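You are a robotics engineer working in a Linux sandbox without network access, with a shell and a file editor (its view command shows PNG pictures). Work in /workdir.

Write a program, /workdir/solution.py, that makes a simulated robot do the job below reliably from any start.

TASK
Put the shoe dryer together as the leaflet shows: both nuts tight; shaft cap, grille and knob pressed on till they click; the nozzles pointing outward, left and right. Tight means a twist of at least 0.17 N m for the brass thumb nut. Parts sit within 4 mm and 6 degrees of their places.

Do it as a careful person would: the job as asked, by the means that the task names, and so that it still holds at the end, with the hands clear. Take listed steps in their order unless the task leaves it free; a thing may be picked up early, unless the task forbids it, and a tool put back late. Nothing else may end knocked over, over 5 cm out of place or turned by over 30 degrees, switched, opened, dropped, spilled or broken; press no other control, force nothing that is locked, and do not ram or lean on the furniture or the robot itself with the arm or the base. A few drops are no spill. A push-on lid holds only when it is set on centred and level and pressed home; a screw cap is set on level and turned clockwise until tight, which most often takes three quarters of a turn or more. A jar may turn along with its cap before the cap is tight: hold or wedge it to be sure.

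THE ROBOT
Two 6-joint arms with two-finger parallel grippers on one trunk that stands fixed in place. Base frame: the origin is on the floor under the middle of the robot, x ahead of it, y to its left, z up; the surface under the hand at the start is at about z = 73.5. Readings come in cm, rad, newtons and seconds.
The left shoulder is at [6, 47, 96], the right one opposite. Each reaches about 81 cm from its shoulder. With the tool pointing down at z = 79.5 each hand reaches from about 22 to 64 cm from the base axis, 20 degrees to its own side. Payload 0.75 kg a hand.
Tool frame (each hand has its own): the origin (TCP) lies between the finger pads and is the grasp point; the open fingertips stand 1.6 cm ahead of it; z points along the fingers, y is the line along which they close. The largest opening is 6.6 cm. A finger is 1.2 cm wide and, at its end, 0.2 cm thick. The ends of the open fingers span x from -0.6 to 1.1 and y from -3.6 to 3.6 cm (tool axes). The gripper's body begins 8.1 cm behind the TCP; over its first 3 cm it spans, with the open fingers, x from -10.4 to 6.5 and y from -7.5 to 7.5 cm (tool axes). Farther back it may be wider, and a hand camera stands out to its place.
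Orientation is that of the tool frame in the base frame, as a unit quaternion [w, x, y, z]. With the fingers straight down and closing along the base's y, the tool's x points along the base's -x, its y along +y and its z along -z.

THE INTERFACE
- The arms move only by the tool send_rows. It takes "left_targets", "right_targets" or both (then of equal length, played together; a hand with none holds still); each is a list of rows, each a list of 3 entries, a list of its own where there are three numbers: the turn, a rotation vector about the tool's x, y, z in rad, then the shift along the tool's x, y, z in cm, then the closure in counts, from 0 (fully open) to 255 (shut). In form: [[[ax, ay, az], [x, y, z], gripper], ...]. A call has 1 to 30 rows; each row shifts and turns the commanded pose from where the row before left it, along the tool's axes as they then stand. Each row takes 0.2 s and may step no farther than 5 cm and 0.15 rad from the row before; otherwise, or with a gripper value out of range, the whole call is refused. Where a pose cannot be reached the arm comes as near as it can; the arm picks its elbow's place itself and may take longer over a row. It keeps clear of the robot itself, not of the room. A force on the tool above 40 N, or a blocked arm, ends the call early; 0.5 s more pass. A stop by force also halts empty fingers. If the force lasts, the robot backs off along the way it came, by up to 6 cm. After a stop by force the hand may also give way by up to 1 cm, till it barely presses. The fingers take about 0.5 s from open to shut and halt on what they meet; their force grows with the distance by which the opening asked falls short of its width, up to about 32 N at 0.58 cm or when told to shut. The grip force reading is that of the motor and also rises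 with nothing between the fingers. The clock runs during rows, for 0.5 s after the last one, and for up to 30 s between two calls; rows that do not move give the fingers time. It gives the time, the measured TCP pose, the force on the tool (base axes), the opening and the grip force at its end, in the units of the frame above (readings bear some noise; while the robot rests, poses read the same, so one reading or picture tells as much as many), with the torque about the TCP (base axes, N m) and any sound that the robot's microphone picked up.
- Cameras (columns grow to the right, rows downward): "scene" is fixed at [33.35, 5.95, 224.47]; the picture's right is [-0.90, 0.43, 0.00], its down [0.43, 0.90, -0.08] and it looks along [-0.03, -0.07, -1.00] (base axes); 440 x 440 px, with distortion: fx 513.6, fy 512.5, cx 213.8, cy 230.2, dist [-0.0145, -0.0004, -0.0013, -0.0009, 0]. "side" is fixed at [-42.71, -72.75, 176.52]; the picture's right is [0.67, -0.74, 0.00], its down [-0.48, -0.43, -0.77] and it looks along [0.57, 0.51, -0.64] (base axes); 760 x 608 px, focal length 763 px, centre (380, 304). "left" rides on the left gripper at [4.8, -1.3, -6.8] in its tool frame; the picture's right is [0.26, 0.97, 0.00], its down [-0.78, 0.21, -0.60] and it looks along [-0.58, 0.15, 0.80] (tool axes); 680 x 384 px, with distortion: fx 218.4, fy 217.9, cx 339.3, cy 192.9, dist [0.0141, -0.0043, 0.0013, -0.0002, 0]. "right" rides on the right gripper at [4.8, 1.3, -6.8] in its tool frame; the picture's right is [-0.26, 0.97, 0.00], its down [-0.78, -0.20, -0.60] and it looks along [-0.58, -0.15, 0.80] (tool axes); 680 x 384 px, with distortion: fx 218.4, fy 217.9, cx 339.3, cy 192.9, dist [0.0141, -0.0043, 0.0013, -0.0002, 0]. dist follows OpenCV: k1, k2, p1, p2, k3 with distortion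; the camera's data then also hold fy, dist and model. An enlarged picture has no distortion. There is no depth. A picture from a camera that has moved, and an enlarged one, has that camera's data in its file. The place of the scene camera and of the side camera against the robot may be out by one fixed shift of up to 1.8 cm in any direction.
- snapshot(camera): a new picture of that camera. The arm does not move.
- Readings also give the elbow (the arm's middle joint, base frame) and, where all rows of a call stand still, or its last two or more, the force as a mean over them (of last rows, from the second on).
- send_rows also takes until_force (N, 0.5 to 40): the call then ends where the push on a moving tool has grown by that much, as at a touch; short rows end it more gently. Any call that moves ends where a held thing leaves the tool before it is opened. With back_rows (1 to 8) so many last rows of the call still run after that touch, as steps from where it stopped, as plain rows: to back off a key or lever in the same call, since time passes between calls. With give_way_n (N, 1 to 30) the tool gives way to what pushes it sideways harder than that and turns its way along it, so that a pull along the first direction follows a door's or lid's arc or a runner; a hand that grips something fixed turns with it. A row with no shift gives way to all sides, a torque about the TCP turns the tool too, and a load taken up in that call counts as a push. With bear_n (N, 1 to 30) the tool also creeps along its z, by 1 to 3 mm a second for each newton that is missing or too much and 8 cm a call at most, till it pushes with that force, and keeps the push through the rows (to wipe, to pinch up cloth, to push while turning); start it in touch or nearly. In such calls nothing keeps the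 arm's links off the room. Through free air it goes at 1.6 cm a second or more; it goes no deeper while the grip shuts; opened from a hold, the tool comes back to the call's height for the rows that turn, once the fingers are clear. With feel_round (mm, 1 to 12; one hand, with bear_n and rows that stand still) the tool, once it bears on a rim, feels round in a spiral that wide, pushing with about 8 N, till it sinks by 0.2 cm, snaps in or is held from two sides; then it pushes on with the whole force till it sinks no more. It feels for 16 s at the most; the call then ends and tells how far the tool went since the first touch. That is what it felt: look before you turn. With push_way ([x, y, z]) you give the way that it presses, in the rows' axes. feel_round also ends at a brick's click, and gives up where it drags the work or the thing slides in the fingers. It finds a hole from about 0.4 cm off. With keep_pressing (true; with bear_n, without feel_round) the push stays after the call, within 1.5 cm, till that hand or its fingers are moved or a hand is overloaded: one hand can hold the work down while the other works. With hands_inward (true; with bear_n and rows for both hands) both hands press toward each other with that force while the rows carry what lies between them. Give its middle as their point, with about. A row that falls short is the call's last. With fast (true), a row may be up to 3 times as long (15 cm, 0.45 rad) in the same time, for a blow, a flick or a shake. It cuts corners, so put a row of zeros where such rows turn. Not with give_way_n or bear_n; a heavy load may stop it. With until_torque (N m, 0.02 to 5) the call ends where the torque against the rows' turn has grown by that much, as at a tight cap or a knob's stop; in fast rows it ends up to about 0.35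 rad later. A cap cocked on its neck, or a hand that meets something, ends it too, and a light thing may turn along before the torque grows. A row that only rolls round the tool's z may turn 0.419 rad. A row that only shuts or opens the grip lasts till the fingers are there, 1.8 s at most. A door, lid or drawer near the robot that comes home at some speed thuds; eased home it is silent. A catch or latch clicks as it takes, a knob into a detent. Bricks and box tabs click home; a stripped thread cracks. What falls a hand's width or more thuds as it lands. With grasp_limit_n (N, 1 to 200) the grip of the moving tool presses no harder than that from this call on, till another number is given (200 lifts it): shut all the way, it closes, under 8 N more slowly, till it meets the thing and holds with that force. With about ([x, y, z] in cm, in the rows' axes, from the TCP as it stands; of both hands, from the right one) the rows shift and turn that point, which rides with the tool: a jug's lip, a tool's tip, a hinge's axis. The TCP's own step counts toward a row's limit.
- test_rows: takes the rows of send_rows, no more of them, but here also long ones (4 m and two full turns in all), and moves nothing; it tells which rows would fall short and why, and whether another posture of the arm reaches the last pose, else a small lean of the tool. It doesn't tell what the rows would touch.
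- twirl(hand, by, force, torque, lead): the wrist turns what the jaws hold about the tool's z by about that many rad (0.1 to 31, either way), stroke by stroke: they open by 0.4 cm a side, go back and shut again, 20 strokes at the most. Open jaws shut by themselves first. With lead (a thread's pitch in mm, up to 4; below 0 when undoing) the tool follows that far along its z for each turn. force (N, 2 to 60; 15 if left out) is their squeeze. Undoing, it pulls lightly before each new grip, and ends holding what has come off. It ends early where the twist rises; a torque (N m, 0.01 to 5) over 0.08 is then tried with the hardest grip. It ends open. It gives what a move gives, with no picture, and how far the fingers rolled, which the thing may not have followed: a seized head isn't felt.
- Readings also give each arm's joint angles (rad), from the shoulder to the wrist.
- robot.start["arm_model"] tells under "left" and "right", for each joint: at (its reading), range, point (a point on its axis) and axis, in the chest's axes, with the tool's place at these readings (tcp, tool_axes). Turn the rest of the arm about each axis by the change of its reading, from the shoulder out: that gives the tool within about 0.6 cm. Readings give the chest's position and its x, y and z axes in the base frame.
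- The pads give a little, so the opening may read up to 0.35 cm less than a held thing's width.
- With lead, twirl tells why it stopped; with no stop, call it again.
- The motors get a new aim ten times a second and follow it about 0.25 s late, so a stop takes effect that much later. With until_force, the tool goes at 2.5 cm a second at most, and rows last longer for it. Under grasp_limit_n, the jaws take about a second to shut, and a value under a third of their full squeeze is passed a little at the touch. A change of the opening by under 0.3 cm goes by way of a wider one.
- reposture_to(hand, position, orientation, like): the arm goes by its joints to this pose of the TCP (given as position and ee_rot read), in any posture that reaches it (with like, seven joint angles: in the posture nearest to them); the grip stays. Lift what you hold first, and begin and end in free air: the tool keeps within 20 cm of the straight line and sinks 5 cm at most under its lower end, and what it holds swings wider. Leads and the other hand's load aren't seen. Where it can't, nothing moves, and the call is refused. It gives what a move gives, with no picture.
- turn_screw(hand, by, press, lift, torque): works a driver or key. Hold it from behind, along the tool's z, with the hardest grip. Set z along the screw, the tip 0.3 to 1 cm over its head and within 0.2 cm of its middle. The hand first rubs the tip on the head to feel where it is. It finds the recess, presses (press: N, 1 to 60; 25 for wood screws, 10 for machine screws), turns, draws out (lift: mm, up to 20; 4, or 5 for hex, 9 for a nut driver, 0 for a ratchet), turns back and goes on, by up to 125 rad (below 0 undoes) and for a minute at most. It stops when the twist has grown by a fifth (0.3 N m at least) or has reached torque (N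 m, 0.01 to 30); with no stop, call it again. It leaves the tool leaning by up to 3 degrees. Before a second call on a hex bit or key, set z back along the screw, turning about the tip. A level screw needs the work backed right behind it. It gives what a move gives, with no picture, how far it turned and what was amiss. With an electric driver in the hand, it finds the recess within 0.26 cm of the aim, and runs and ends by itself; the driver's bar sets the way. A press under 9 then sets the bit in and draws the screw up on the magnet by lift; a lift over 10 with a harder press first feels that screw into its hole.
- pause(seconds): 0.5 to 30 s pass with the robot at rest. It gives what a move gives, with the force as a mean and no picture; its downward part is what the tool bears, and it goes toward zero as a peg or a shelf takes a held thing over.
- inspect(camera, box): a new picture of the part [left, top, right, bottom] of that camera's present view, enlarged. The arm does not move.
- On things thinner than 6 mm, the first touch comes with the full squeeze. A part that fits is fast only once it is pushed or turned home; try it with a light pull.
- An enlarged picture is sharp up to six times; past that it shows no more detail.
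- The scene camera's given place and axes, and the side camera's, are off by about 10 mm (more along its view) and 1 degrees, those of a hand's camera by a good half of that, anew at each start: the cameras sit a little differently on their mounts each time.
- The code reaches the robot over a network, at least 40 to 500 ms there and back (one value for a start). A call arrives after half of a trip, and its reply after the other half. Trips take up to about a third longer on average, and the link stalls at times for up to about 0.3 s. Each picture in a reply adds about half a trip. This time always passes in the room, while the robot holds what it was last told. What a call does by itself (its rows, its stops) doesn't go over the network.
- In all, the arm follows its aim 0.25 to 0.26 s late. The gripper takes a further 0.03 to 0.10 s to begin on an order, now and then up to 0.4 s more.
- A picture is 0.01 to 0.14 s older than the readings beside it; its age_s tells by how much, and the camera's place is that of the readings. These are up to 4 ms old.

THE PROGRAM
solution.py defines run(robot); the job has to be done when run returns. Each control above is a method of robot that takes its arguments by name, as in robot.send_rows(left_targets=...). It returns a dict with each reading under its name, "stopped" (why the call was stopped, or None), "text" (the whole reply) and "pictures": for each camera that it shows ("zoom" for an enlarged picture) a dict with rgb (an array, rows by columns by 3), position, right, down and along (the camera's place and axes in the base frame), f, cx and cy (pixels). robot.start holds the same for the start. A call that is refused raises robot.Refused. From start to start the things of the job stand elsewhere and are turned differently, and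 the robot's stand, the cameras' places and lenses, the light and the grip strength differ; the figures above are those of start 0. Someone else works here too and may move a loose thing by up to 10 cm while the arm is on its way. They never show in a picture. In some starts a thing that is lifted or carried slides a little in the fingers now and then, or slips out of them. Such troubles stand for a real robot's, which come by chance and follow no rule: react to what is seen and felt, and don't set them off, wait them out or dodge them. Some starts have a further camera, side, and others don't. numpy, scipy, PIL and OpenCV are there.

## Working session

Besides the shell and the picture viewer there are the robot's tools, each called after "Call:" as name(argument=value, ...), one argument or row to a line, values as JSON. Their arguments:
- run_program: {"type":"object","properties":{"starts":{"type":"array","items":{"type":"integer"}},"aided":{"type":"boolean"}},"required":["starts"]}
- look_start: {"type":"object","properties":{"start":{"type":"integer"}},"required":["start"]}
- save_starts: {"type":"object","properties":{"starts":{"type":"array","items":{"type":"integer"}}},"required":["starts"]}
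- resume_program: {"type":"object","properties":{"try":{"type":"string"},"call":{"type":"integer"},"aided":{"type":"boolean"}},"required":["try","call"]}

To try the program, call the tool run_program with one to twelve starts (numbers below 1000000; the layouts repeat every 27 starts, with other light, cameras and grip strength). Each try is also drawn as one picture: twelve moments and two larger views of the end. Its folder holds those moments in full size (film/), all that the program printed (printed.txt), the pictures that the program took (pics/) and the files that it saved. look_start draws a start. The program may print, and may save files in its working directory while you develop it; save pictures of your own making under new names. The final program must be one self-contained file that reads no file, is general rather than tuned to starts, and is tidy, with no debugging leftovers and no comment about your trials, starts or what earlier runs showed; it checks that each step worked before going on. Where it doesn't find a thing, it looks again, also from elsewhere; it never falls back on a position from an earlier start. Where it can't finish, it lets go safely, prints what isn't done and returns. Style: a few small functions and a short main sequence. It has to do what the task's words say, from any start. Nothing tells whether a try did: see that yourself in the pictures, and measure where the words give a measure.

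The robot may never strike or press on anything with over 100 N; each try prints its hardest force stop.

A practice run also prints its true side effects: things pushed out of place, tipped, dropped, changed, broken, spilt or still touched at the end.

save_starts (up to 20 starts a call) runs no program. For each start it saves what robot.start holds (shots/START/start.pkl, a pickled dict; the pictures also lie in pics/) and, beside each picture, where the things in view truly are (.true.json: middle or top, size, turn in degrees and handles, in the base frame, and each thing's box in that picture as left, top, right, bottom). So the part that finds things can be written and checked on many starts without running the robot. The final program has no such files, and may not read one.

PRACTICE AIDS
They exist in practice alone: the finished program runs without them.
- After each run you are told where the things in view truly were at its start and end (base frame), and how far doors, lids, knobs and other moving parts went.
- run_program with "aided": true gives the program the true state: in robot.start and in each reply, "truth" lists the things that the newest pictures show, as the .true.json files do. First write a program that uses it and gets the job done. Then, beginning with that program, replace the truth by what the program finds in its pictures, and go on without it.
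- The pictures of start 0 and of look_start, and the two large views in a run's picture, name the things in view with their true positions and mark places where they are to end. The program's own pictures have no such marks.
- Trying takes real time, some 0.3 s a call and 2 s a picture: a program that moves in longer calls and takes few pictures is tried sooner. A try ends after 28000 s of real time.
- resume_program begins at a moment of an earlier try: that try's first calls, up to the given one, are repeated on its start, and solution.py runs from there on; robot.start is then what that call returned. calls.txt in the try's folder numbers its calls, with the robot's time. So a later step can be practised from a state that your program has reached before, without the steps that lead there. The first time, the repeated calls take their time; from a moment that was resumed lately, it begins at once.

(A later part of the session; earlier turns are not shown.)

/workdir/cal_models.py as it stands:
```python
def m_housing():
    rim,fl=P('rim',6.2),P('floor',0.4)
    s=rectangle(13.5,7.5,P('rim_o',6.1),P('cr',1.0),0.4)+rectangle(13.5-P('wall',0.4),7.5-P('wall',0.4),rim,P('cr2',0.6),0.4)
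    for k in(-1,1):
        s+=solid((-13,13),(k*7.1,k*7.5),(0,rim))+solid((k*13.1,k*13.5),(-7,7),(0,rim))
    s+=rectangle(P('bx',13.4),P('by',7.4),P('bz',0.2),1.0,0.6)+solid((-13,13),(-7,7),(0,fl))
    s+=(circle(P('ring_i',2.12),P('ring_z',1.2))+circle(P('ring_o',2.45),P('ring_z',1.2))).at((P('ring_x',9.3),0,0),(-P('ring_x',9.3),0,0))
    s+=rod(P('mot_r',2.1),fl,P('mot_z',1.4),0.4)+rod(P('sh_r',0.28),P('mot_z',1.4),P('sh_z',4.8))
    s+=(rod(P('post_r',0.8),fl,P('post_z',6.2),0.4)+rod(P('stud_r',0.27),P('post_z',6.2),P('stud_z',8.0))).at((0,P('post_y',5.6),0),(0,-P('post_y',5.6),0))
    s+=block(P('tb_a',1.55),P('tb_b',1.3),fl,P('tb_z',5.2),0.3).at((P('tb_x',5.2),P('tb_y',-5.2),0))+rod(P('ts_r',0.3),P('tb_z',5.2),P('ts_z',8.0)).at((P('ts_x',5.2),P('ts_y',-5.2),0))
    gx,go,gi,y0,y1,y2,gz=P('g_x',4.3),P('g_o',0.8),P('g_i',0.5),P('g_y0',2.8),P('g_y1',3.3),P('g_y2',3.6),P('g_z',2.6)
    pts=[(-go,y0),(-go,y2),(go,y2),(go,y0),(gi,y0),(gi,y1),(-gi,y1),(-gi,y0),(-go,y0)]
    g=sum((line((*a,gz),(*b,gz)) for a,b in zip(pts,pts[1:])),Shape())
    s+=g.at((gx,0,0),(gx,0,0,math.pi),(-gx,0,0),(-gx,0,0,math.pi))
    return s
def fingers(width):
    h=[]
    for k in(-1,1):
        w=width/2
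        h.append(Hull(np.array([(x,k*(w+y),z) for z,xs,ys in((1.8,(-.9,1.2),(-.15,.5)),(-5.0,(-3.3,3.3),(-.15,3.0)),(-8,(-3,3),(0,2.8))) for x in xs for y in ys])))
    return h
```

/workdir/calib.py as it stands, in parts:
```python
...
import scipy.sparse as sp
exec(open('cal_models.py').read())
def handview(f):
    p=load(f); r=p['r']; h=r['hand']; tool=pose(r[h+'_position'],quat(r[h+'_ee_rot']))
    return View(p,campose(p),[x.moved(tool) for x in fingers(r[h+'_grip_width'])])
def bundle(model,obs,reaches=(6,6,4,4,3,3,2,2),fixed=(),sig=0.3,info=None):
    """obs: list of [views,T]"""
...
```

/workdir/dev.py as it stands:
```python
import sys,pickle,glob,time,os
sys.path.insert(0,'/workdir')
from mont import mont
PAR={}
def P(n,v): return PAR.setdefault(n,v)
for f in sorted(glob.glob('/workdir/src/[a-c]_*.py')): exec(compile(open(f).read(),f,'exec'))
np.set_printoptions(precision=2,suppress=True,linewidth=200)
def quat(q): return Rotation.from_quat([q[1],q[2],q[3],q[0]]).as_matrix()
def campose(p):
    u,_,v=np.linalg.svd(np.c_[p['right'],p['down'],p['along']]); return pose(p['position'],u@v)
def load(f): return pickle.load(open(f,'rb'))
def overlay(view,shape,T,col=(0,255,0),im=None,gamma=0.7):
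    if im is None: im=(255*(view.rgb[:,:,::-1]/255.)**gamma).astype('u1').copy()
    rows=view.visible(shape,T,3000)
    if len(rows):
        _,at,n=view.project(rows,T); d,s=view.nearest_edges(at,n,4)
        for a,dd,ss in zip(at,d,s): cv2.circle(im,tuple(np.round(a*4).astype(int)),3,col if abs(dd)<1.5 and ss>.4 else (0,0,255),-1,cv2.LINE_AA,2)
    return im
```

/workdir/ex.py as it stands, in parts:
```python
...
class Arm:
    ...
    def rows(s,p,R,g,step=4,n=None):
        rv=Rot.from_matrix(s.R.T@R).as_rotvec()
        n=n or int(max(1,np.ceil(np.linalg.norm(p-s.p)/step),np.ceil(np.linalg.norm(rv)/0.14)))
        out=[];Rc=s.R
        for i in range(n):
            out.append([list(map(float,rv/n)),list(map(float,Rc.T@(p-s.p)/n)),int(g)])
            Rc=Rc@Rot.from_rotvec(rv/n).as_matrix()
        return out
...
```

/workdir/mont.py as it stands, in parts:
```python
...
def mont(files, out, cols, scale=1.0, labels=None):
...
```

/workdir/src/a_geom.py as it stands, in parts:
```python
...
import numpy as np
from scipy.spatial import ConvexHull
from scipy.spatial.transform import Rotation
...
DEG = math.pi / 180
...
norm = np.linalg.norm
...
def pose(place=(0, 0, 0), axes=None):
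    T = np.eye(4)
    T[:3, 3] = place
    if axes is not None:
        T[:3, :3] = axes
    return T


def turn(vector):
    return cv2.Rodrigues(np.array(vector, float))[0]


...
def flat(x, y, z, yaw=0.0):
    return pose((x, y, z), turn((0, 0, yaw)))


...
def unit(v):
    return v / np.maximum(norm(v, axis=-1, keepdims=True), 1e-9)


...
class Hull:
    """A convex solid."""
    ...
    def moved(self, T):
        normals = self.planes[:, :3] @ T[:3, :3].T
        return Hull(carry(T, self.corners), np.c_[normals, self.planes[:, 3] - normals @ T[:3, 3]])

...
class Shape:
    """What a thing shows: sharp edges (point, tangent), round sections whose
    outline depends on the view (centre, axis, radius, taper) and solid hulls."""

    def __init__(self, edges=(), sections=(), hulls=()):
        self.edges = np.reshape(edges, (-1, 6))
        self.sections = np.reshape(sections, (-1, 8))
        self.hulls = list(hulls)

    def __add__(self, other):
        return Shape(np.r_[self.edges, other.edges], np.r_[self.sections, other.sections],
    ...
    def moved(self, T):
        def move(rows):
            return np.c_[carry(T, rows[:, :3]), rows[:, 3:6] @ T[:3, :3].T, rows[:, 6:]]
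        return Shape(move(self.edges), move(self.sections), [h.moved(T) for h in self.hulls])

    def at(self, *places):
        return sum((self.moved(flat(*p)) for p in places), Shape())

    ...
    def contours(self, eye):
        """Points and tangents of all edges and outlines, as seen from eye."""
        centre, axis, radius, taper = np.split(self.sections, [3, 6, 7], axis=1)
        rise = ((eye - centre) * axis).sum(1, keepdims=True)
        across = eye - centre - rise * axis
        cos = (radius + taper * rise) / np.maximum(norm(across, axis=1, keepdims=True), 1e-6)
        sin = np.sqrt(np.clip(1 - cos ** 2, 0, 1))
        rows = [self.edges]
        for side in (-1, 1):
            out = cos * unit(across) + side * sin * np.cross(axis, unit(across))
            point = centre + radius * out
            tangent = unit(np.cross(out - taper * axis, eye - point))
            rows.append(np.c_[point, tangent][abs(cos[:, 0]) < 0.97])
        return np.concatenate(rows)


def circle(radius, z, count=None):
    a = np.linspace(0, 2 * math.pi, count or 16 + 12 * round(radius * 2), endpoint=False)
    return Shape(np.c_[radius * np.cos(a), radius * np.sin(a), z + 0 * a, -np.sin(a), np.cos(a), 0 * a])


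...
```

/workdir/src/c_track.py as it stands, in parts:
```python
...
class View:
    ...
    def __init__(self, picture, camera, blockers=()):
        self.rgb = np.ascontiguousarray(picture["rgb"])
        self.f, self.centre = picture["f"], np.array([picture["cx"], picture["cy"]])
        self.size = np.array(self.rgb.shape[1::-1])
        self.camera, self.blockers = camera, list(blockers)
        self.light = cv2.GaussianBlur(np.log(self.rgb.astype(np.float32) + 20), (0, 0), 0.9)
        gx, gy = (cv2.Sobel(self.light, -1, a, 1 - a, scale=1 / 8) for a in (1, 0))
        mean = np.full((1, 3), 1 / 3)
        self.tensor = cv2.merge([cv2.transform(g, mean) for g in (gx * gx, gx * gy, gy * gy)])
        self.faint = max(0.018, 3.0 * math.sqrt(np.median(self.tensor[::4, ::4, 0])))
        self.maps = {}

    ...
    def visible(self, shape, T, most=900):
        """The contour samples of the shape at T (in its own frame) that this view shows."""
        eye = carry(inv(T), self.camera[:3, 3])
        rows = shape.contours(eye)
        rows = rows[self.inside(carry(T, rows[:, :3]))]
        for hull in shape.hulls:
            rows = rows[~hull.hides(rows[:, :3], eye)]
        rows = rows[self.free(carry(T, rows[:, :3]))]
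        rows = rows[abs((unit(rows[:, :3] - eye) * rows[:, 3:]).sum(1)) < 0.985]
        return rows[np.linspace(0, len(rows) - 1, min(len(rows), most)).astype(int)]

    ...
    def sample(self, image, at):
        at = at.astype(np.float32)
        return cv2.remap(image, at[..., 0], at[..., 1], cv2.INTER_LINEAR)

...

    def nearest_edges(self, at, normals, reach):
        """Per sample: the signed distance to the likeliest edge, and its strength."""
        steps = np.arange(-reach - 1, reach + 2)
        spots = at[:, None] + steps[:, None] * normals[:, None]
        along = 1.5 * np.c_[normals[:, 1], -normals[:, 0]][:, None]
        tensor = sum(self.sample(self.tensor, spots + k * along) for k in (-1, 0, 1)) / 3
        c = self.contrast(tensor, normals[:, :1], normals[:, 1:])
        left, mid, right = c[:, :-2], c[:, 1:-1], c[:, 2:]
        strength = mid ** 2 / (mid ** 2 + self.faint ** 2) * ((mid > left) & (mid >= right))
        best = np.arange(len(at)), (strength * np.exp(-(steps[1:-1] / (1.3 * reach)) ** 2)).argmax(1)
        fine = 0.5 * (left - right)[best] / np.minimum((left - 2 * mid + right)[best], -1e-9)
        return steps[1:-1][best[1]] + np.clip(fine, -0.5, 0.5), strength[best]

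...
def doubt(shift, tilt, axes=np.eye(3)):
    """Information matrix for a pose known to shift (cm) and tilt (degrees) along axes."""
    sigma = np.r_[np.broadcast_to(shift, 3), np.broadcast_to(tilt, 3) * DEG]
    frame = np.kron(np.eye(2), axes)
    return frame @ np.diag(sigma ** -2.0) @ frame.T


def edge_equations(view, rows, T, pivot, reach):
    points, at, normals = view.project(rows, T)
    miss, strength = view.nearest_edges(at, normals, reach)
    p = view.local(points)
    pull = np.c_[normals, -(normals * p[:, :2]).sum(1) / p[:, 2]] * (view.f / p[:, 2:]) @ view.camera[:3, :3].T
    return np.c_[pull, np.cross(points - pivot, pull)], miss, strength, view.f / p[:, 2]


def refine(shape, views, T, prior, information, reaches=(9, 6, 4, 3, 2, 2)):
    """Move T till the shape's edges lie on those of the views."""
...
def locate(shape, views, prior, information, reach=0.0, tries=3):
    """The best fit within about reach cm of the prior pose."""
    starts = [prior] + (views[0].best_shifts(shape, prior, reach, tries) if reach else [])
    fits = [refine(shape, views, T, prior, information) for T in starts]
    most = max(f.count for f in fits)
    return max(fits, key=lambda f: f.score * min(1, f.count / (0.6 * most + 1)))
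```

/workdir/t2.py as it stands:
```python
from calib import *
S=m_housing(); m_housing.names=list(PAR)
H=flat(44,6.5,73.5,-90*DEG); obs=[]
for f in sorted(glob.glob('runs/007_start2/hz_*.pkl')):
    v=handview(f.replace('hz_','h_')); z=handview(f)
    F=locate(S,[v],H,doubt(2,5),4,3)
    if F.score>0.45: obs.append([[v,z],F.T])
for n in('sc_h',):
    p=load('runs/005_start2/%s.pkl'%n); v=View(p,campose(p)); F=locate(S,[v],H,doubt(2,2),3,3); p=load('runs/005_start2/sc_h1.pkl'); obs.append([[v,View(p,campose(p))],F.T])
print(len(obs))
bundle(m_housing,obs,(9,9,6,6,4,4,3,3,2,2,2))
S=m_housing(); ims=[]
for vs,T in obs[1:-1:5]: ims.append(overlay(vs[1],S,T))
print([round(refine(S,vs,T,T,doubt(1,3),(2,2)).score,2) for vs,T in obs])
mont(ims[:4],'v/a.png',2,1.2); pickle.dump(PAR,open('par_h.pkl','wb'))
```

View /workdir/v/a.png

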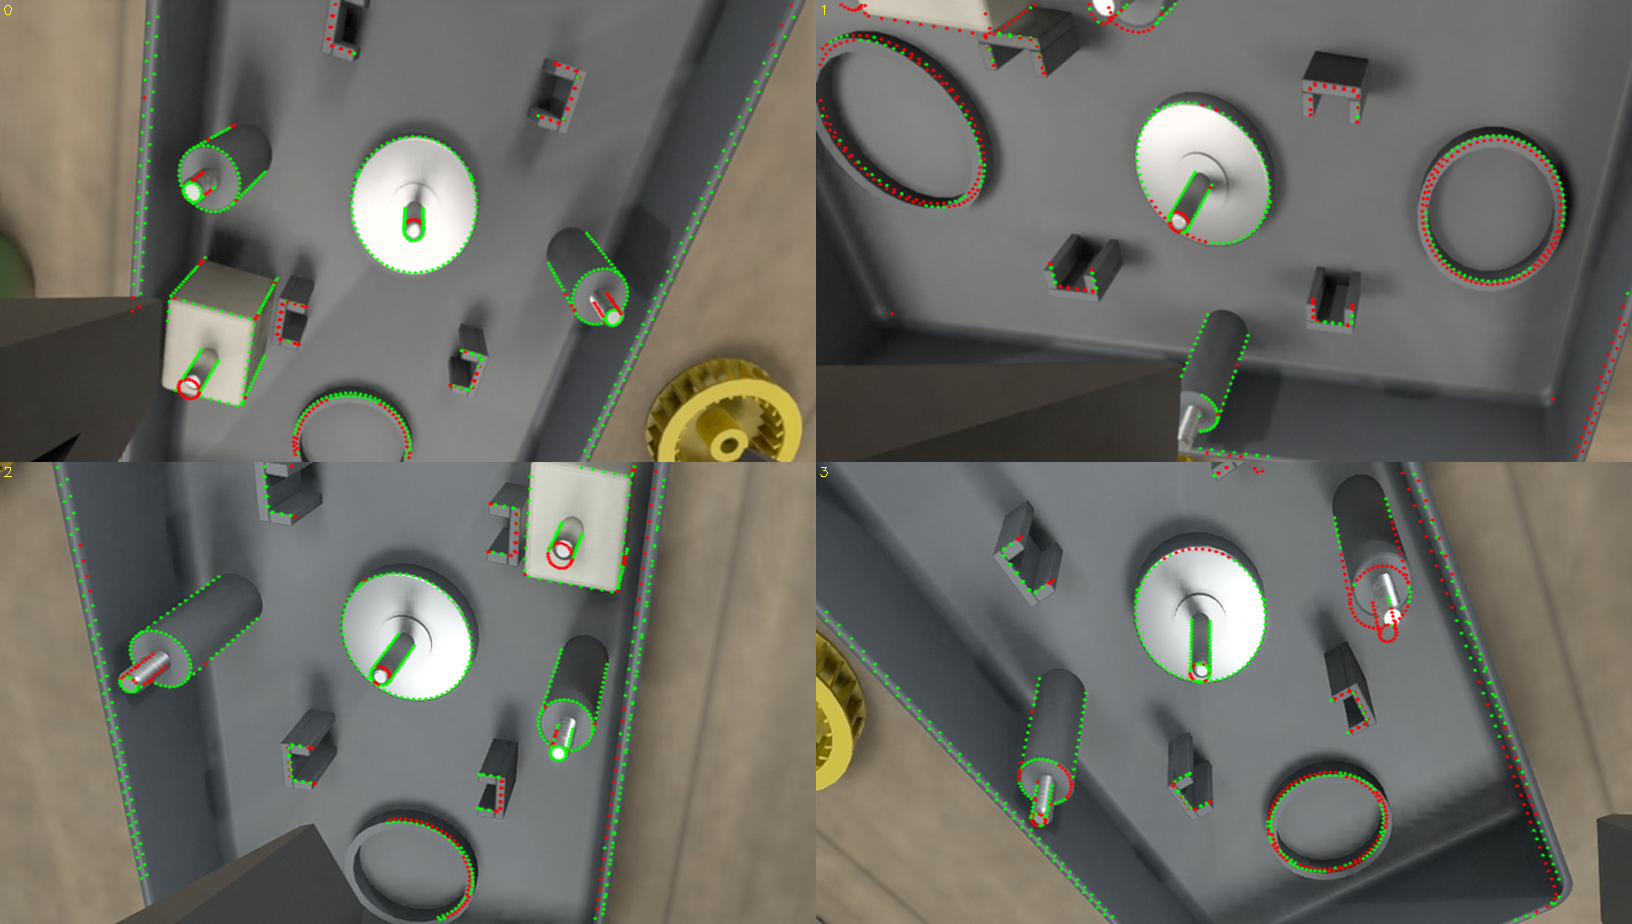

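```bash
cd /workdir; python3 - <<'EOF'
import re
s=open('src/a_geom.py').read()
s=s.replace('''    """What a thing shows: sharp edges (point, tangent), round sections whose
    outline depends on the view (centre, axis, radius, taper) and solid hulls."""''','''    """What a thing shows: sharp edges (point, tangent, shade), round sections whose
    outline depends on the view (centre, axis, shade, radius, taper) and solid hulls.
    Shade is 1 where the inner (left) side is the lighter one, -1 the darker, 0 either."""''')
s=s.replace("(edges, (-1, 6))","(edges, (-1, 7))").replace("(sections, (-1, 8))","(sections, (-1, 9))")
s=s.replace("centre, axis, radius, taper = np.split(self.sections, [3, 6, 7], axis=1)","centre, axis, shade, radius, taper = np.split(self.sections, [3, 6, 7, 8], axis=1)")
s=s.replace("np.cross(out - taper * axis, eye - point)","np.cross(eye - point, out - taper * axis)").replace("np.c_[point, tangent][abs","np.c_[point, tangent, shade][abs")
i=s.index("def circle(")
s=s[:i]+'''def circle(radius, z, shade=0, count=None):
    a = np.linspace(0, 2 * math.pi, count or 16 + 12 * round(radius * 2), endpoint=False)
    return Shape([(radius * math.cos(t), radius * math.sin(t), z, -math.sin(t), math.cos(t), 0, shade) for t in a])


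def path(points, shade=0, spacing=0.25):
    shape = Shape()
    for a, b in itertools.pairwise(np.array(points, float)):
        count = max(1, round(norm(b - a) / spacing))
        shape += Shape([(*(a + (k + 0.5) / count * (b - a)), *unit(b - a), shade) for k in range(count)])
    return shape


def rectangle(x, y, z, shade=0, corner=0.0, spacing=0.25):
    """The level outline from -x to x and -y to y, its corners rounded."""
    angles = np.linspace(0, math.pi / 2, 4 if corner else 1)
    points = [(a * (x - corner) + corner * math.cos(t), b * (y - corner) + corner * math.sin(t), z)
              for k, (a, b) in enumerate([(1, 1), (-1, 1), (-1, -1), (1, -1)]) for t in angles + k * math.pi / 2]
    return path(points + points[:1], shade, spacing)


def solid(*spans):
    return Shape(hulls=[Hull(np.array(list(itertools.product(*spans)), float))])


def block(x, y, low, high, shade=0, spacing=0.25):
    shape = solid((-x, x), (-y, y), (low, high)) + rectangle(x, y, high, shade, 0, spacing)
    for a, b in itertools.product((-x, x), (-y, y)):
        shape += path([(a, b, low), (a, b, high)], 0, spacing)
    return shape


def cone(r0, z0, r1, z1, shade=0, spacing=0.2):
    count = max(1, round((z1 - z0) / spacing))
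    steps = (np.arange(count) + 0.5) / count
    sections = [(0, 0, z0 + s * (z1 - z0), 0, 0, 1, shade, r0 + s * (r1 - r0), (r1 - r0) / (z1 - z0)) for s in steps]
    corners = np.r_[circle(r0, z0, 0, 14).edges, circle(r1, z1, 0, 14).edges][:, :3]
    return Shape(sections=sections, hulls=[Hull(corners)])


def rod(radius, low, high, shade=0, spacing=0.2):
    return cone(radius, low, radius, high, shade, spacing)


def ring(inner, outer, z):
    """A level ring that is lighter than what lies beside it."""
    return circle(inner, z, -1) + circle(outer, z, 1)
'''
open('src/a_geom.py','w').write(s)
s=open('src/c_track.py').read()
s=s.replace("rows[:, 3:]","rows[:, 3:6]")
s=s.replace("        self.faint =","        self.slope = cv2.merge([cv2.transform(g, mean) for g in (gx, gy)])\n        self.faint =")
s=s.replace("def nearest_edges(self, at, normals, reach):","def nearest_edges(self, at, normals, shades, reach):")
s=s.replace('''        strength = mid ** 2 / (mid ** 2 + self.faint ** 2) * ((mid > left) & (mid >= right))
''','''        rise = (self.sample(self.slope, spots[:, 1:-1]) * normals[:, None]).sum(2) * shades[:, None]
        strength = (mid / (mid + 0.5 * self.faint)) ** 2 * ((mid > left) & (mid >= right) & (rise <= 0))
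''')
s=s.replace("view.nearest_edges(at, normals, reach)","view.nearest_edges(at, normals, rows[:, 6], reach)")
open('src/c_track.py','w').write(s)
s=open('dev.py').read().replace("nearest_edges(at,n,4)","nearest_edges(at,n,rows[:,6],3)").replace("ss>.4","ss>.25"); open('dev.py','w').write(s)
s=open('cal_models.py').read()
s='''def m_housing():
    rim,fl=6.0,0.4
    s=rectangle(P('ox',13.42),P('oy',7.42),P('rim_o',5.9),-1,P('cr',1.0),0.4)+rectangle(P('ix',13.15),P('iy',7.15),P('rim_i',5.95),-1,P('cr2',0.65),0.4)
    for k in(-1,1):
        s+=solid((-12.6,12.6),(k*7.15,k*7.4),(0.2,5.85))+solid((k*13.15,k*13.4),(-6.6,6.6),(0.2,5.85))
    s+=rectangle(P('bx',13.45),P('by',7.45),P('bz',0.2),-1,1.0,0.5)+solid((-13,13),(-7,7),(0,fl))
    s+=ring(P('ring_i',2.12),P('ring_o',2.43),P('ring_z',1.2)).at((9.3,0,0),(-9.3,0,0))
    s+=circle(P('mot_r',2.05),P('mot_z',1.5),1)+cone(P('sh_r',0.29),1.7,P('sh_r',0.29),4.5,-1)+circle(P('sh_r2',0.2),P('sh_z',4.8),1)
    s+=(rod(P('post_r',0.8),fl,6,-1,0.4)+circle(P('post_r',0.8),6,0)+rod(P('stud_r',0.25),6,7.9,0)+circle(P('stud_r2',0.21),P('stud_z',7.95),1)).at((0,5.6,0),(0,-5.6,0))
    s+=block(P('tb_a',1.5),P('tb_b',1.28),fl,P('tb_z',5.15),1,0.3).at((P('tb_x',5.2),P('tb_y',-5.3),0))+(rod(P('ts_r',0.3),5.2,7.3,-1)+circle(P('ts_r2',0.22),P('ts_z',7.6),1)).at((P('ts_x',5.2),P('ts_y',-5.2),0))
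    gx,go,gi,y0,y1,y2,gz=P('g_x',4.3),P('g_o',0.8),P('g_i',0.5),P('g_y0',2.7),P('g_y1',3.3),P('g_y2',3.6),P('g_z',3.05)
    pts=[(-go,y0),(-go,y2),(go,y2),(go,y0),(gi,y0),(gi,y1),(-gi,y1),(-gi,y0),(-go,y0)][::-1]
    g=path([(*a,gz) for a in pts],1)
    s+=g.at((gx,0,0),(gx,0,0,math.pi),(-gx,0,0),(-gx,0,0,math.pi))
    return s
'''+s[s.index('def fingers'):]
open('cal_models.py','w').write(s)
s=open('t2.py').read().replace("if F.score>0.45: obs","F=locate(S,[z,v],F.T,doubt(2,5),0.5,2)\n    if F.score>0.3: obs").replace("(9,9,6,6,4,4,3,3,2,2,2)","(6,4,4,3,3,2,2,2)").replace("print([round(refine(S,vs,T,T,doubt(1,3),(2,2)).score,2) for vs,T in obs])","print(np.array([refine(S,vs,T,T,doubt(1,3),(2,2)).score for vs,T in obs]))").replace(",2,1.2)",",2,1)")
open('t2.py','w').write(s)
EOF
export OMP_NUM_THREADS=1; rm -f v/a.png; time python3 t2.py
```

```text
23
ox=13.224(0.007) oy=7.322(0.005) rim_o=6.150(0.010) cr=1.100(0.046) ix=13.256(0.007) iy=7.192(0.004) rim_i=5.957(0.009) cr2=0.696(0.042) bx=13.369(0.081) by=7.445(0.018) bz=-0.304(0.067) ring_i=2.096(0.002) ring_o=2.422(0.002) ring_z=1.451(0.008) mot_r=2.051(0.002) mot_z=1.497(0.009) sh_r=0.287(0.003) sh_r2=0.194(0.004) sh_z=4.735(0.012) post_r=0.789(0.002) stud_r=0.250(0.004) stud_r2=0.215(0.004) stud_z=7.847(0.012) tb_a=1.489(0.005) tb_b=1.283(0.003) tb_z=5.130(0.012) tb_x=5.253(0.006) tb_y=-5.334(0.004) ts_r=0.295(0.004) ts_r2=0.197(0.005) ts_z=7.280(0.014) ts_x=5.251(0.006) ts_y=-5.227(0.005) g_x=4.234(0.003) g_o=0.790(0.004) g_i=0.493(0.004) g_y0=2.727(0.008) g_y1=3.325(0.004) g_y2=3.599(0.004) g_z=3.367(0.008)
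[0.53 0.57 0.59 0.53 0.53 0.55 0.61 0.57 0.66 0.54 0.59 0.59 0.61 0.6  0.62 0.59 0.63 0.58 0.58 0.59 0.62 0.59 0.66]
real	0m47.730s
user	0m44.682s
sys	0m2.800s
```

View /workdir/v/a.png

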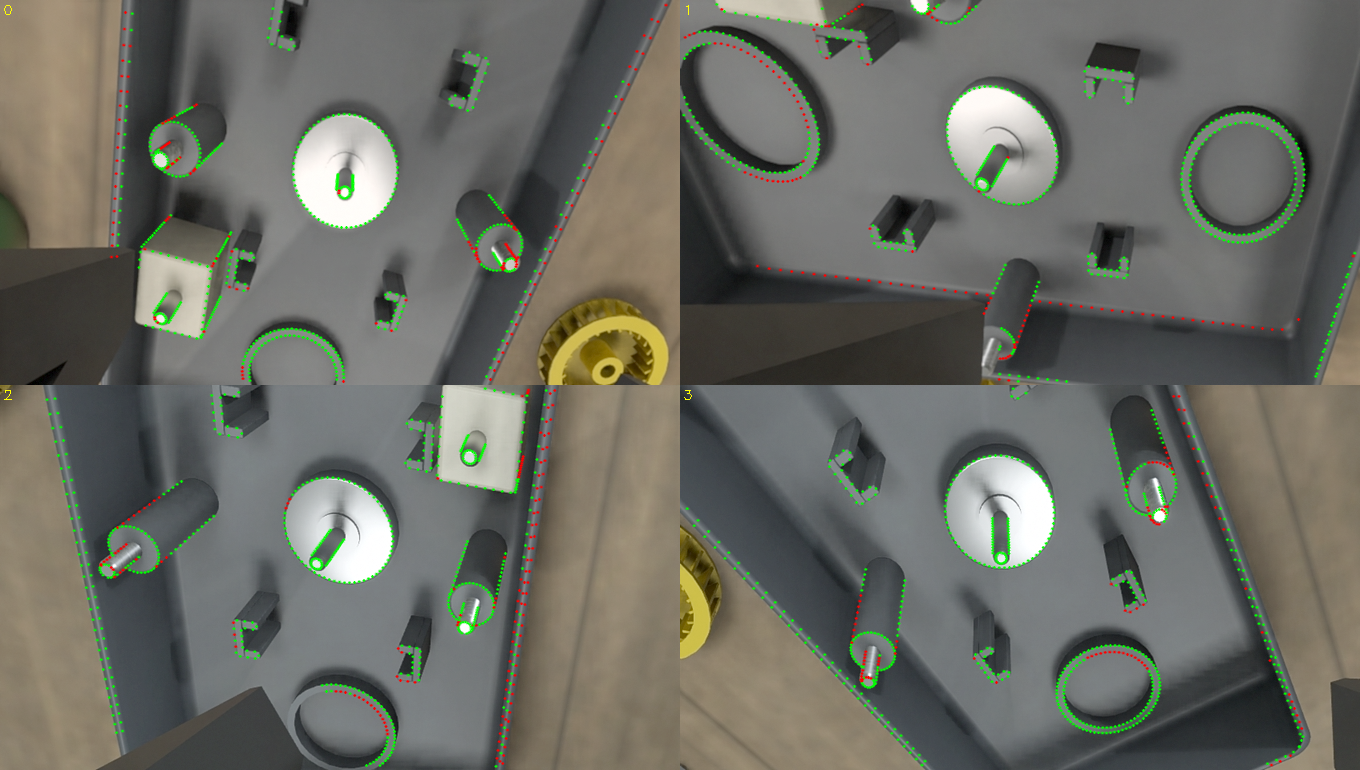

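```bash
cd /workdir; cat >> src/a_geom.py <<'EOF'


def bead(edges, radius, shade=0):
    """A rounded edge whose middle line runs along the given edges."""
    rows = edges.edges
    return Shape(sections=np.c_[rows[:, :6], np.tile((shade, radius, 0), (len(rows), 1))])


def horn(knots, count=28):
    """A bent pipe through the knots (x, z, radius); also the pose of its mouth."""
    curve = CubicSpline(np.linspace(0, 1, len(knots)), knots)
    steps = np.linspace(0, 1, count + 1)
    sections, frames = [], []
    for (x, z, r), (dx, dz, dr) in zip(curve(steps), curve(steps, 1)):
        frames.append(pose((x, 0, z), turn((0, math.atan2(dx, dz), 0))))
        sections.append((x, 0, z, *frames[-1][:3, 2], 0, r, dr / math.hypot(dx, dz)))
    rims = [circle(s[7] - 0.02, 0, 0, 12).moved(T).edges[:, :3] for s, T in zip(sections, frames)]
    hulls = [Hull(np.r_[a, b]) for a, b in itertools.pairwise(rims[::4])]
    return Shape(sections=sections, hulls=hulls), frames[-1]
EOF
sed -i 's/^from scipy.spatial import ConvexHull/from scipy.interpolate import CubicSpline\nfrom scipy.spatial import ConvexHull/' src/a_geom.py
python3 - <<'EOF'
s=open('cal_models.py').read()
a=s.index("    s=rectangle(P('ox'"); b=s.index("    s+=ring(")
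s=s[:a]+'''    s=bead(rectangle(13.3,P('oy',7.3),5.8,0,P('cr',0.8),0.4),P('rim_r',0.2))
    for k in(-1,1):
        s+=solid((-12.6,12.6),(k*7.05,k*7.55),(0.2,5.8))+solid((k*13.05,k*13.55),(-6.6,6.6),(0.2,5.8))
    s+=rectangle(P('bx',13.45),P('by',7.45),0.1,-1,1.0,0.5)+solid((-13.2,13.2),(-7.2,7.2),(0,1))
'''+s[b:]
s=s.replace(".at((9.3,0,0),(-9.3,0,0))",".at((P('ring_x',9.3),0,0),(-P('ring_x',9.3),0,0))").replace(".at((0,5.6,0),(0,-5.6,0))",".at((0,P('post_y',5.6),0),(0,-P('post_y',5.6),0))").replace("circle(P('post_r',0.8),6,0)","circle(P('post_r',0.8),P('post_z',6),0)")
for k,v in dict(ring_z=1.45,ts_z=7.3,g_z=3.37,g_x=4.25,sh_z=4.75,stud_z=7.9,ts_x=5.25,tb_x=5.25).items():
    import re; s=re.sub(r"P\('%s',[-\d.]+\)"%k,"P('%s',%s)"%(k,v),s)
s+='''
def m_lid():
    t=P('l_t',0.4)
    s=solid((-13.5,13.5),(-7.5,7.5),(0,t))+rectangle(13.5,P('l_y',7.5),t,1,0,0.4)+circle(P('l_c',2.4),t,-1)
    s+=circle(P('l_h',0.37),t,-1).at((0,P('l_hy',5.6),0),(0,-P('l_hy',5.6),0))+circle(P('l_k',0.45),t,-1).at((P('l_kx',5.2),P('l_ky',-5.2),0))
    sp=rod(P('l_r',1.35),t,P('l_z1',2.1))+cone(P('l_r',1.35),P('l_z1',2.1),P('l_r2',1.18),2.6)+ring(P('l_ri',1.0),P('l_r2',1.18),2.6)+circle(P('l_r',1.35),t,-1)
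    x,y=P('l_sx',10.4),P('l_sy',4.0)
    return s+sp.at((x,y,0),(x,-y,0),(-x,y,0),(-x,-y,0))
def m_fan():
    return Shape(hulls=rod(2.7,0,P('f_z',2.2)).hulls)+ring(P('f_i',2.05),2.7,P('f_z',2.2))+ring(P('f_h',0.34),P('f_hub',0.7),P('f_hz',2.2))+circle(P('f_rb',2.7),0)+circle(2.7,P('f_z2',2.0),1)
def m_cap():
    return rod(0.7,0,P('c_z',1.15),0,0.1)+circle(P('c_rb',0.68),0,0,40)+circle(0.7,P('c_z',1.15),0,40)+cone(0.7,P('c_z',1.15),P('c_r',0.38),P('c_t',1.5))+circle(P('c_r',0.38),P('c_t',1.5),1,30)
def m_pot():
    return rod(2.0,0,P('p_z',4.0))+circle(P('p_rb',1.95),0.05)+bead(circle(P('p_r',1.8),P('p_z',4.0)),0.2)+Shape(hulls=rod(1.85,4,4.2).hulls)
def m_nut():
    return rod(P('n_r',1.2),0,P('n_z',0.9),0,0.1)+circle(P('n_rb',1.18),0,0,50)+circle(1.17,P('n_z',0.9),0,70)+circle(P('n_h',0.3),P('n_z',0.9),-1,30)
def m_knob():
    return rod(1.2,0,P('k_z',1.35),0,0.1)+circle(P('k_rb',1.18),0,0,50)+circle(P('k_r',1.15),P('k_t',1.5),1,70)
def m_grille():
    z=P('gr_z',1.1)
    s=rod(2.8,P('gr_f',0.4),z)+circle(2.8,P('gr_f',0.4))+circle(2.8,z)+circle(P('gr_i',2.2),z)+rod(P('gr_p',2.3),0,0.4)
    for k,r in enumerate((1.75,1.6,1.15,1.0,0.55)): s+=circle(P('gr_%d'%k,r),P('gr_z2',1.1))
    return s
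def tube(h,k):
    return rod(1.7,0,h+P(k+'z',-2.0),-1)+circle(P(k+'rb',1.68),0,-1)+circle(P(k+'rs',1.65),h+P(k+'z',-2.0))+rod(P(k+'r',1.25),h-2,h-0.3)+circle(P(k+'ro',1.15),h+P(k+'t',-0.05))+circle(P(k+'ri',1.0),h+P(k+'t',-0.05),-1)
def m_short(): return tube(8.2,'s_')
def m_long(): return tube(14.2,'g_t')
def m_filter():
    s=block(3.2,P('fi_y',0.4),0,4.8,1)
    for k in(0,math.pi):
        a,b,z0,z1,y=P('fi_a',0.13),P('fi_b',2.75),P('fi_z0',0.45),P('fi_z1',4.35),-P('fi_y',0.4)
        for x0,x1 in((a,b),(-b,-a)): s+=path([(x0,y,z0),(x1,y,z0),(x1,y,z1),(x0,y,z1),(x0,y,z0)],-1).at((0,0,0,k))
    return s
def m_nozzle():
    kn=[(P('z_x0',0),P('z_z0',2.4),P('z_r0',1.6))]+[(P('z_x%d'%i,x),P('z_z%d'%i,z),P('z_r%d'%i,r)) for i,(x,z,r) in enumerate([(0.25,4.0,1.6),(1.2,5.3,1.5),(2.6,6.05,1.3),(4.2,6.35,1.0)],1)]
    h,M=horn(kn)
    m=(circle(P('z_mi',0.8),0,-1,40)+circle(P('z_mo',0.98),0,0,40)).moved(M@pose((0,0,P('z_md',0.0)),turn((0,P('z_ma',0.0),0))))
    return h+m+rod(P('z_rb',1.68),0,2.4)+circle(P('z_rc',1.66),0)
'''
open('cal_models.py','w').write(s)
EOF
cat > t3.py <<'EOF'
from calib import *
def run(model,items,reach=2.5,**kw):
    k=set(PAR); S=model(); model.names=[n for n in PAR if n not in k]; obs=[]
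    for name,T0 in items:
        for f in sorted(glob.glob('runs/007_start2/p_%s_?.pkl'%name)):
            v=handview(f); fz=f.replace('/p_','/pz_')
            F=locate(S,[v],T0,doubt(0.7,2),reach,4); vs=[v]
            if os.path.exists(fz):
                z=handview(fz); F=locate(S,[z],F.T,doubt(0.7,2),1.0,3); vs=[z]+([v] if name=='lid' else [])
            print(name,'%.2f'%F.score,end='; ')
            if F.score>0.2 and F.count>40: obs.append([vs,F.T])
    print(); bundle(model,obs,(12,9,9,6,6,4,4,3,3,2,2),sig=0.15,info=doubt(0.5,1),**kw); S=model()
    sc=[refine(S,vs,T,T,doubt(1,3),(2,2)).score for vs,T in obs]; print(np.array(sc))
    return [overlay(vs[0],S,T) for vs,T in obs[-2:]]
ims=[]
ims+=run(m_lid,[('lid',flat(55.6,38.6,73.5,-89*DEG))])
ims+=run(m_fan,[('fan',flat(58,1.8,73.5))])[:1]
ims+=run(m_cap,[('cap',flat(32.9,24,73.5))])[:1]
ims+=run(m_pot,[('pot',flat(23.1,18.3,73.5))])[1:]
ims+=run(m_nut,[('nut',flat(25.7,12.8,73.5)),('nut2',flat(39.5,31.5,73.5))])
ims+=run(m_knob,[('knob',flat(22.3,-0.9,73.5))])[1:]
ims+=run(m_grille,[('grille',flat(26.8,-10.4,73.5))])[1:]
ims+=run(m_short,[('short',flat(35.9,-16.1,73.5))])[:1]
ims+=run(m_long,[('long',flat(30.3,-24.8,73.5))])[:1]
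ims+=run(m_filter,[('filter',flat(32.2,33.3,74.1,-31*DEG))],1.5)[1:]
ims+=run(m_nozzle,[('noz2',flat(53.5,-25.6,73.5,-64*DEG)@pose((-1.4,0,0))),('noz',flat(50,-42.2,73.5,-108*DEG)@pose((-1.4,0,0)))])
mont(ims,'v/a.png',3,0.85); pickle.dump(PAR,open('par_p.pkl','wb'))
EOF
export OMP_NUM_THREADS=1; rm -f v/a.png; (python3 t2.py > t2.log; cp v/a.png v/b.png) & time python3 t3.py; wait; cat t2.log
```

```text
lid 0.57; lid 0.65; lid 0.56; lid 0.57; 
l_t=0.388(0.008) l_y=7.520(0.009) l_c=2.370(0.005) l_h=0.363(0.005) l_hy=5.601(0.009) l_k=0.434(0.008) l_kx=5.200(0.012) l_ky=-5.206(0.012) l_r=1.295(0.005) l_z1=2.153(0.111) l_r2=1.189(0.007) l_ri=0.979(0.005) l_sx=10.213(0.009) l_sy=4.002(0.006)
[0.72 0.76 0.71 0.67]
fan 0.69; fan 0.77; 
f_z=2.227(0.022) f_i=2.088(0.006) f_h=0.348(0.007) f_hub=0.703(0.008) f_hz=2.227(0.022) f_rb=2.669(0.015) f_z2=2.030(0.024)
[0.8  0.84]
cap 0.72; cap 0.66; cap 0.62; cap 0.45; 
c_z=1.211(0.023) c_rb=0.707(0.008) c_r=0.366(0.005) c_t=1.505(0.027)
[0.76 0.76 0.76 0.59]
pot 0.58; pot 0.59; pot 0.58; pot 0.12; 
p_z=3.967(0.053) p_rb=1.986(0.017) p_r=1.795(0.011)
[0.59 0.61 0.59]
nut 0.68; nut 0.76; nut 0.65; nut 0.05; nut2 0.58; nut2 0.64; nut2 0.61; nut2 0.47; 
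n_r=1.185(0.007) n_z=0.891(0.019) n_rb=1.191(0.009) n_h=0.321(0.003)
[0.84 0.85 0.73 0.68 0.71 0.68 0.47]
knob 0.70; knob 0.74; knob 0.01; knob 0.66; 
k_z=1.350(0.150) k_rb=1.187(0.012) k_r=1.136(0.007) k_t=1.460(0.027)
[0.72 0.76 0.66]
grille 0.53; grille 0.23; grille 0.57; grille 0.62; 
gr_z=1.166(0.082) gr_f=0.263(0.082) gr_i=2.185(0.005) gr_p=2.300(0.150) gr_0=1.802(0.004) gr_z2=1.170(0.082) gr_1=1.588(0.005) gr_2=1.200(0.005) gr_3=0.992(0.005) gr_4=0.599(0.007)
[0.8  0.23 0.81 0.85]
short 0.69; short 0.58; short 0.66; short 0.59; 
s_z=-2.065(0.051) s_rb=1.713(0.014) s_rs=1.682(0.010) s_r=1.287(0.010) s_ro=1.143(0.011) s_t=0.007(0.051) s_ri=1.027(0.007)
[0.72 0.64 0.71 0.63]
long 0.62; long 0.55; long 0.69; long 0.64; 
g_tz=-2.036(0.069) g_trb=1.721(0.018) g_trs=1.683(0.011) g_tr=1.301(0.012) g_tro=1.026(0.008) g_tt=0.074(0.067) g_tri=1.026(0.008)
[0.74 0.63 0.83 0.74]
filter 0.57; filter 0.68; filter 0.71; filter 0.51; 
fi_y=0.398(0.004) fi_a=0.202(0.013) fi_b=2.797(0.013) fi_z0=0.787(0.052) fi_z1=4.357(0.017)
[0.59 0.73 0.8  0.78]
noz2 0.63; noz2 0.46; noz2 0.52; noz2 0.40; noz 0.50; noz 0.42; noz 0.50; noz 0.44; 
z_x0=-0.026(0.023) z_z0=2.402(0.147) z_r0=1.742(0.026) z_x1=0.275(0.052) z_z1=4.096(0.108) z_r1=1.590(0.016) z_x2=1.125(0.084) z_z2=5.165(0.062) z_r2=1.484(0.016) z_x3=2.669(0.132) z_z3=5.931(0.064) z_r3=1.287(0.023) z_x4=4.214(0.103) z_z4=6.455(0.063) z_r4=1.036(0.025) z_mi=0.866(0.011) z_mo=0.915(0.018) z_md=0.027(0.107) z_ma=-0.014(0.048) z_rb=1.719(0.012) z_rc=1.733(0.015)
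[0.74 0.73 0.75 0.73 0.77 0.69 0.66 0.69]
23
oy=7.270(0.004) cr=0.590(0.045) rim_r=0.141(0.003) bx=13.233(0.081) by=7.614(0.009) ring_i=2.083(0.002) ring_o=2.405(0.002) ring_z=1.515(0.010) ring_x=9.222(0.005) mot_r=2.039(0.002) mot_z=1.535(0.011) sh_r=0.286(0.003) sh_r2=0.193(0.004) sh_z=4.748(0.013) post_r=0.790(0.002) post_z=5.998(0.010) stud_r=0.236(0.004) stud_r2=0.212(0.003) stud_z=7.833(0.013) post_y=5.610(0.004) tb_a=1.483(0.005) tb_b=1.276(0.003) tb_z=5.122(0.014) tb_x=5.225(0.006) tb_y=-5.310(0.005) ts_r=0.294(0.004) ts_r2=0.220(0.300) ts_z=7.300(0.300) ts_x=5.211(0.008) ts_y=-5.208(0.006) g_x=4.211(0.004) g_o=0.785(0.004) g_i=0.489(0.004) g_y0=2.718(0.008) g_y1=3.313(0.005) g_y2=3.586(0.004) g_z=3.394(0.010)
[0.57 0.6  0.63 0.57 0.51 0.57 0.63 0.58 0.68 0.57 0.62 0.6  0.62 0.6  0.62 0.61 0.65 0.62 0.58 0.62 0.59 0.63 0.73]
real	0m28.777s
user	0m27.841s
sys	0m0.619s
```

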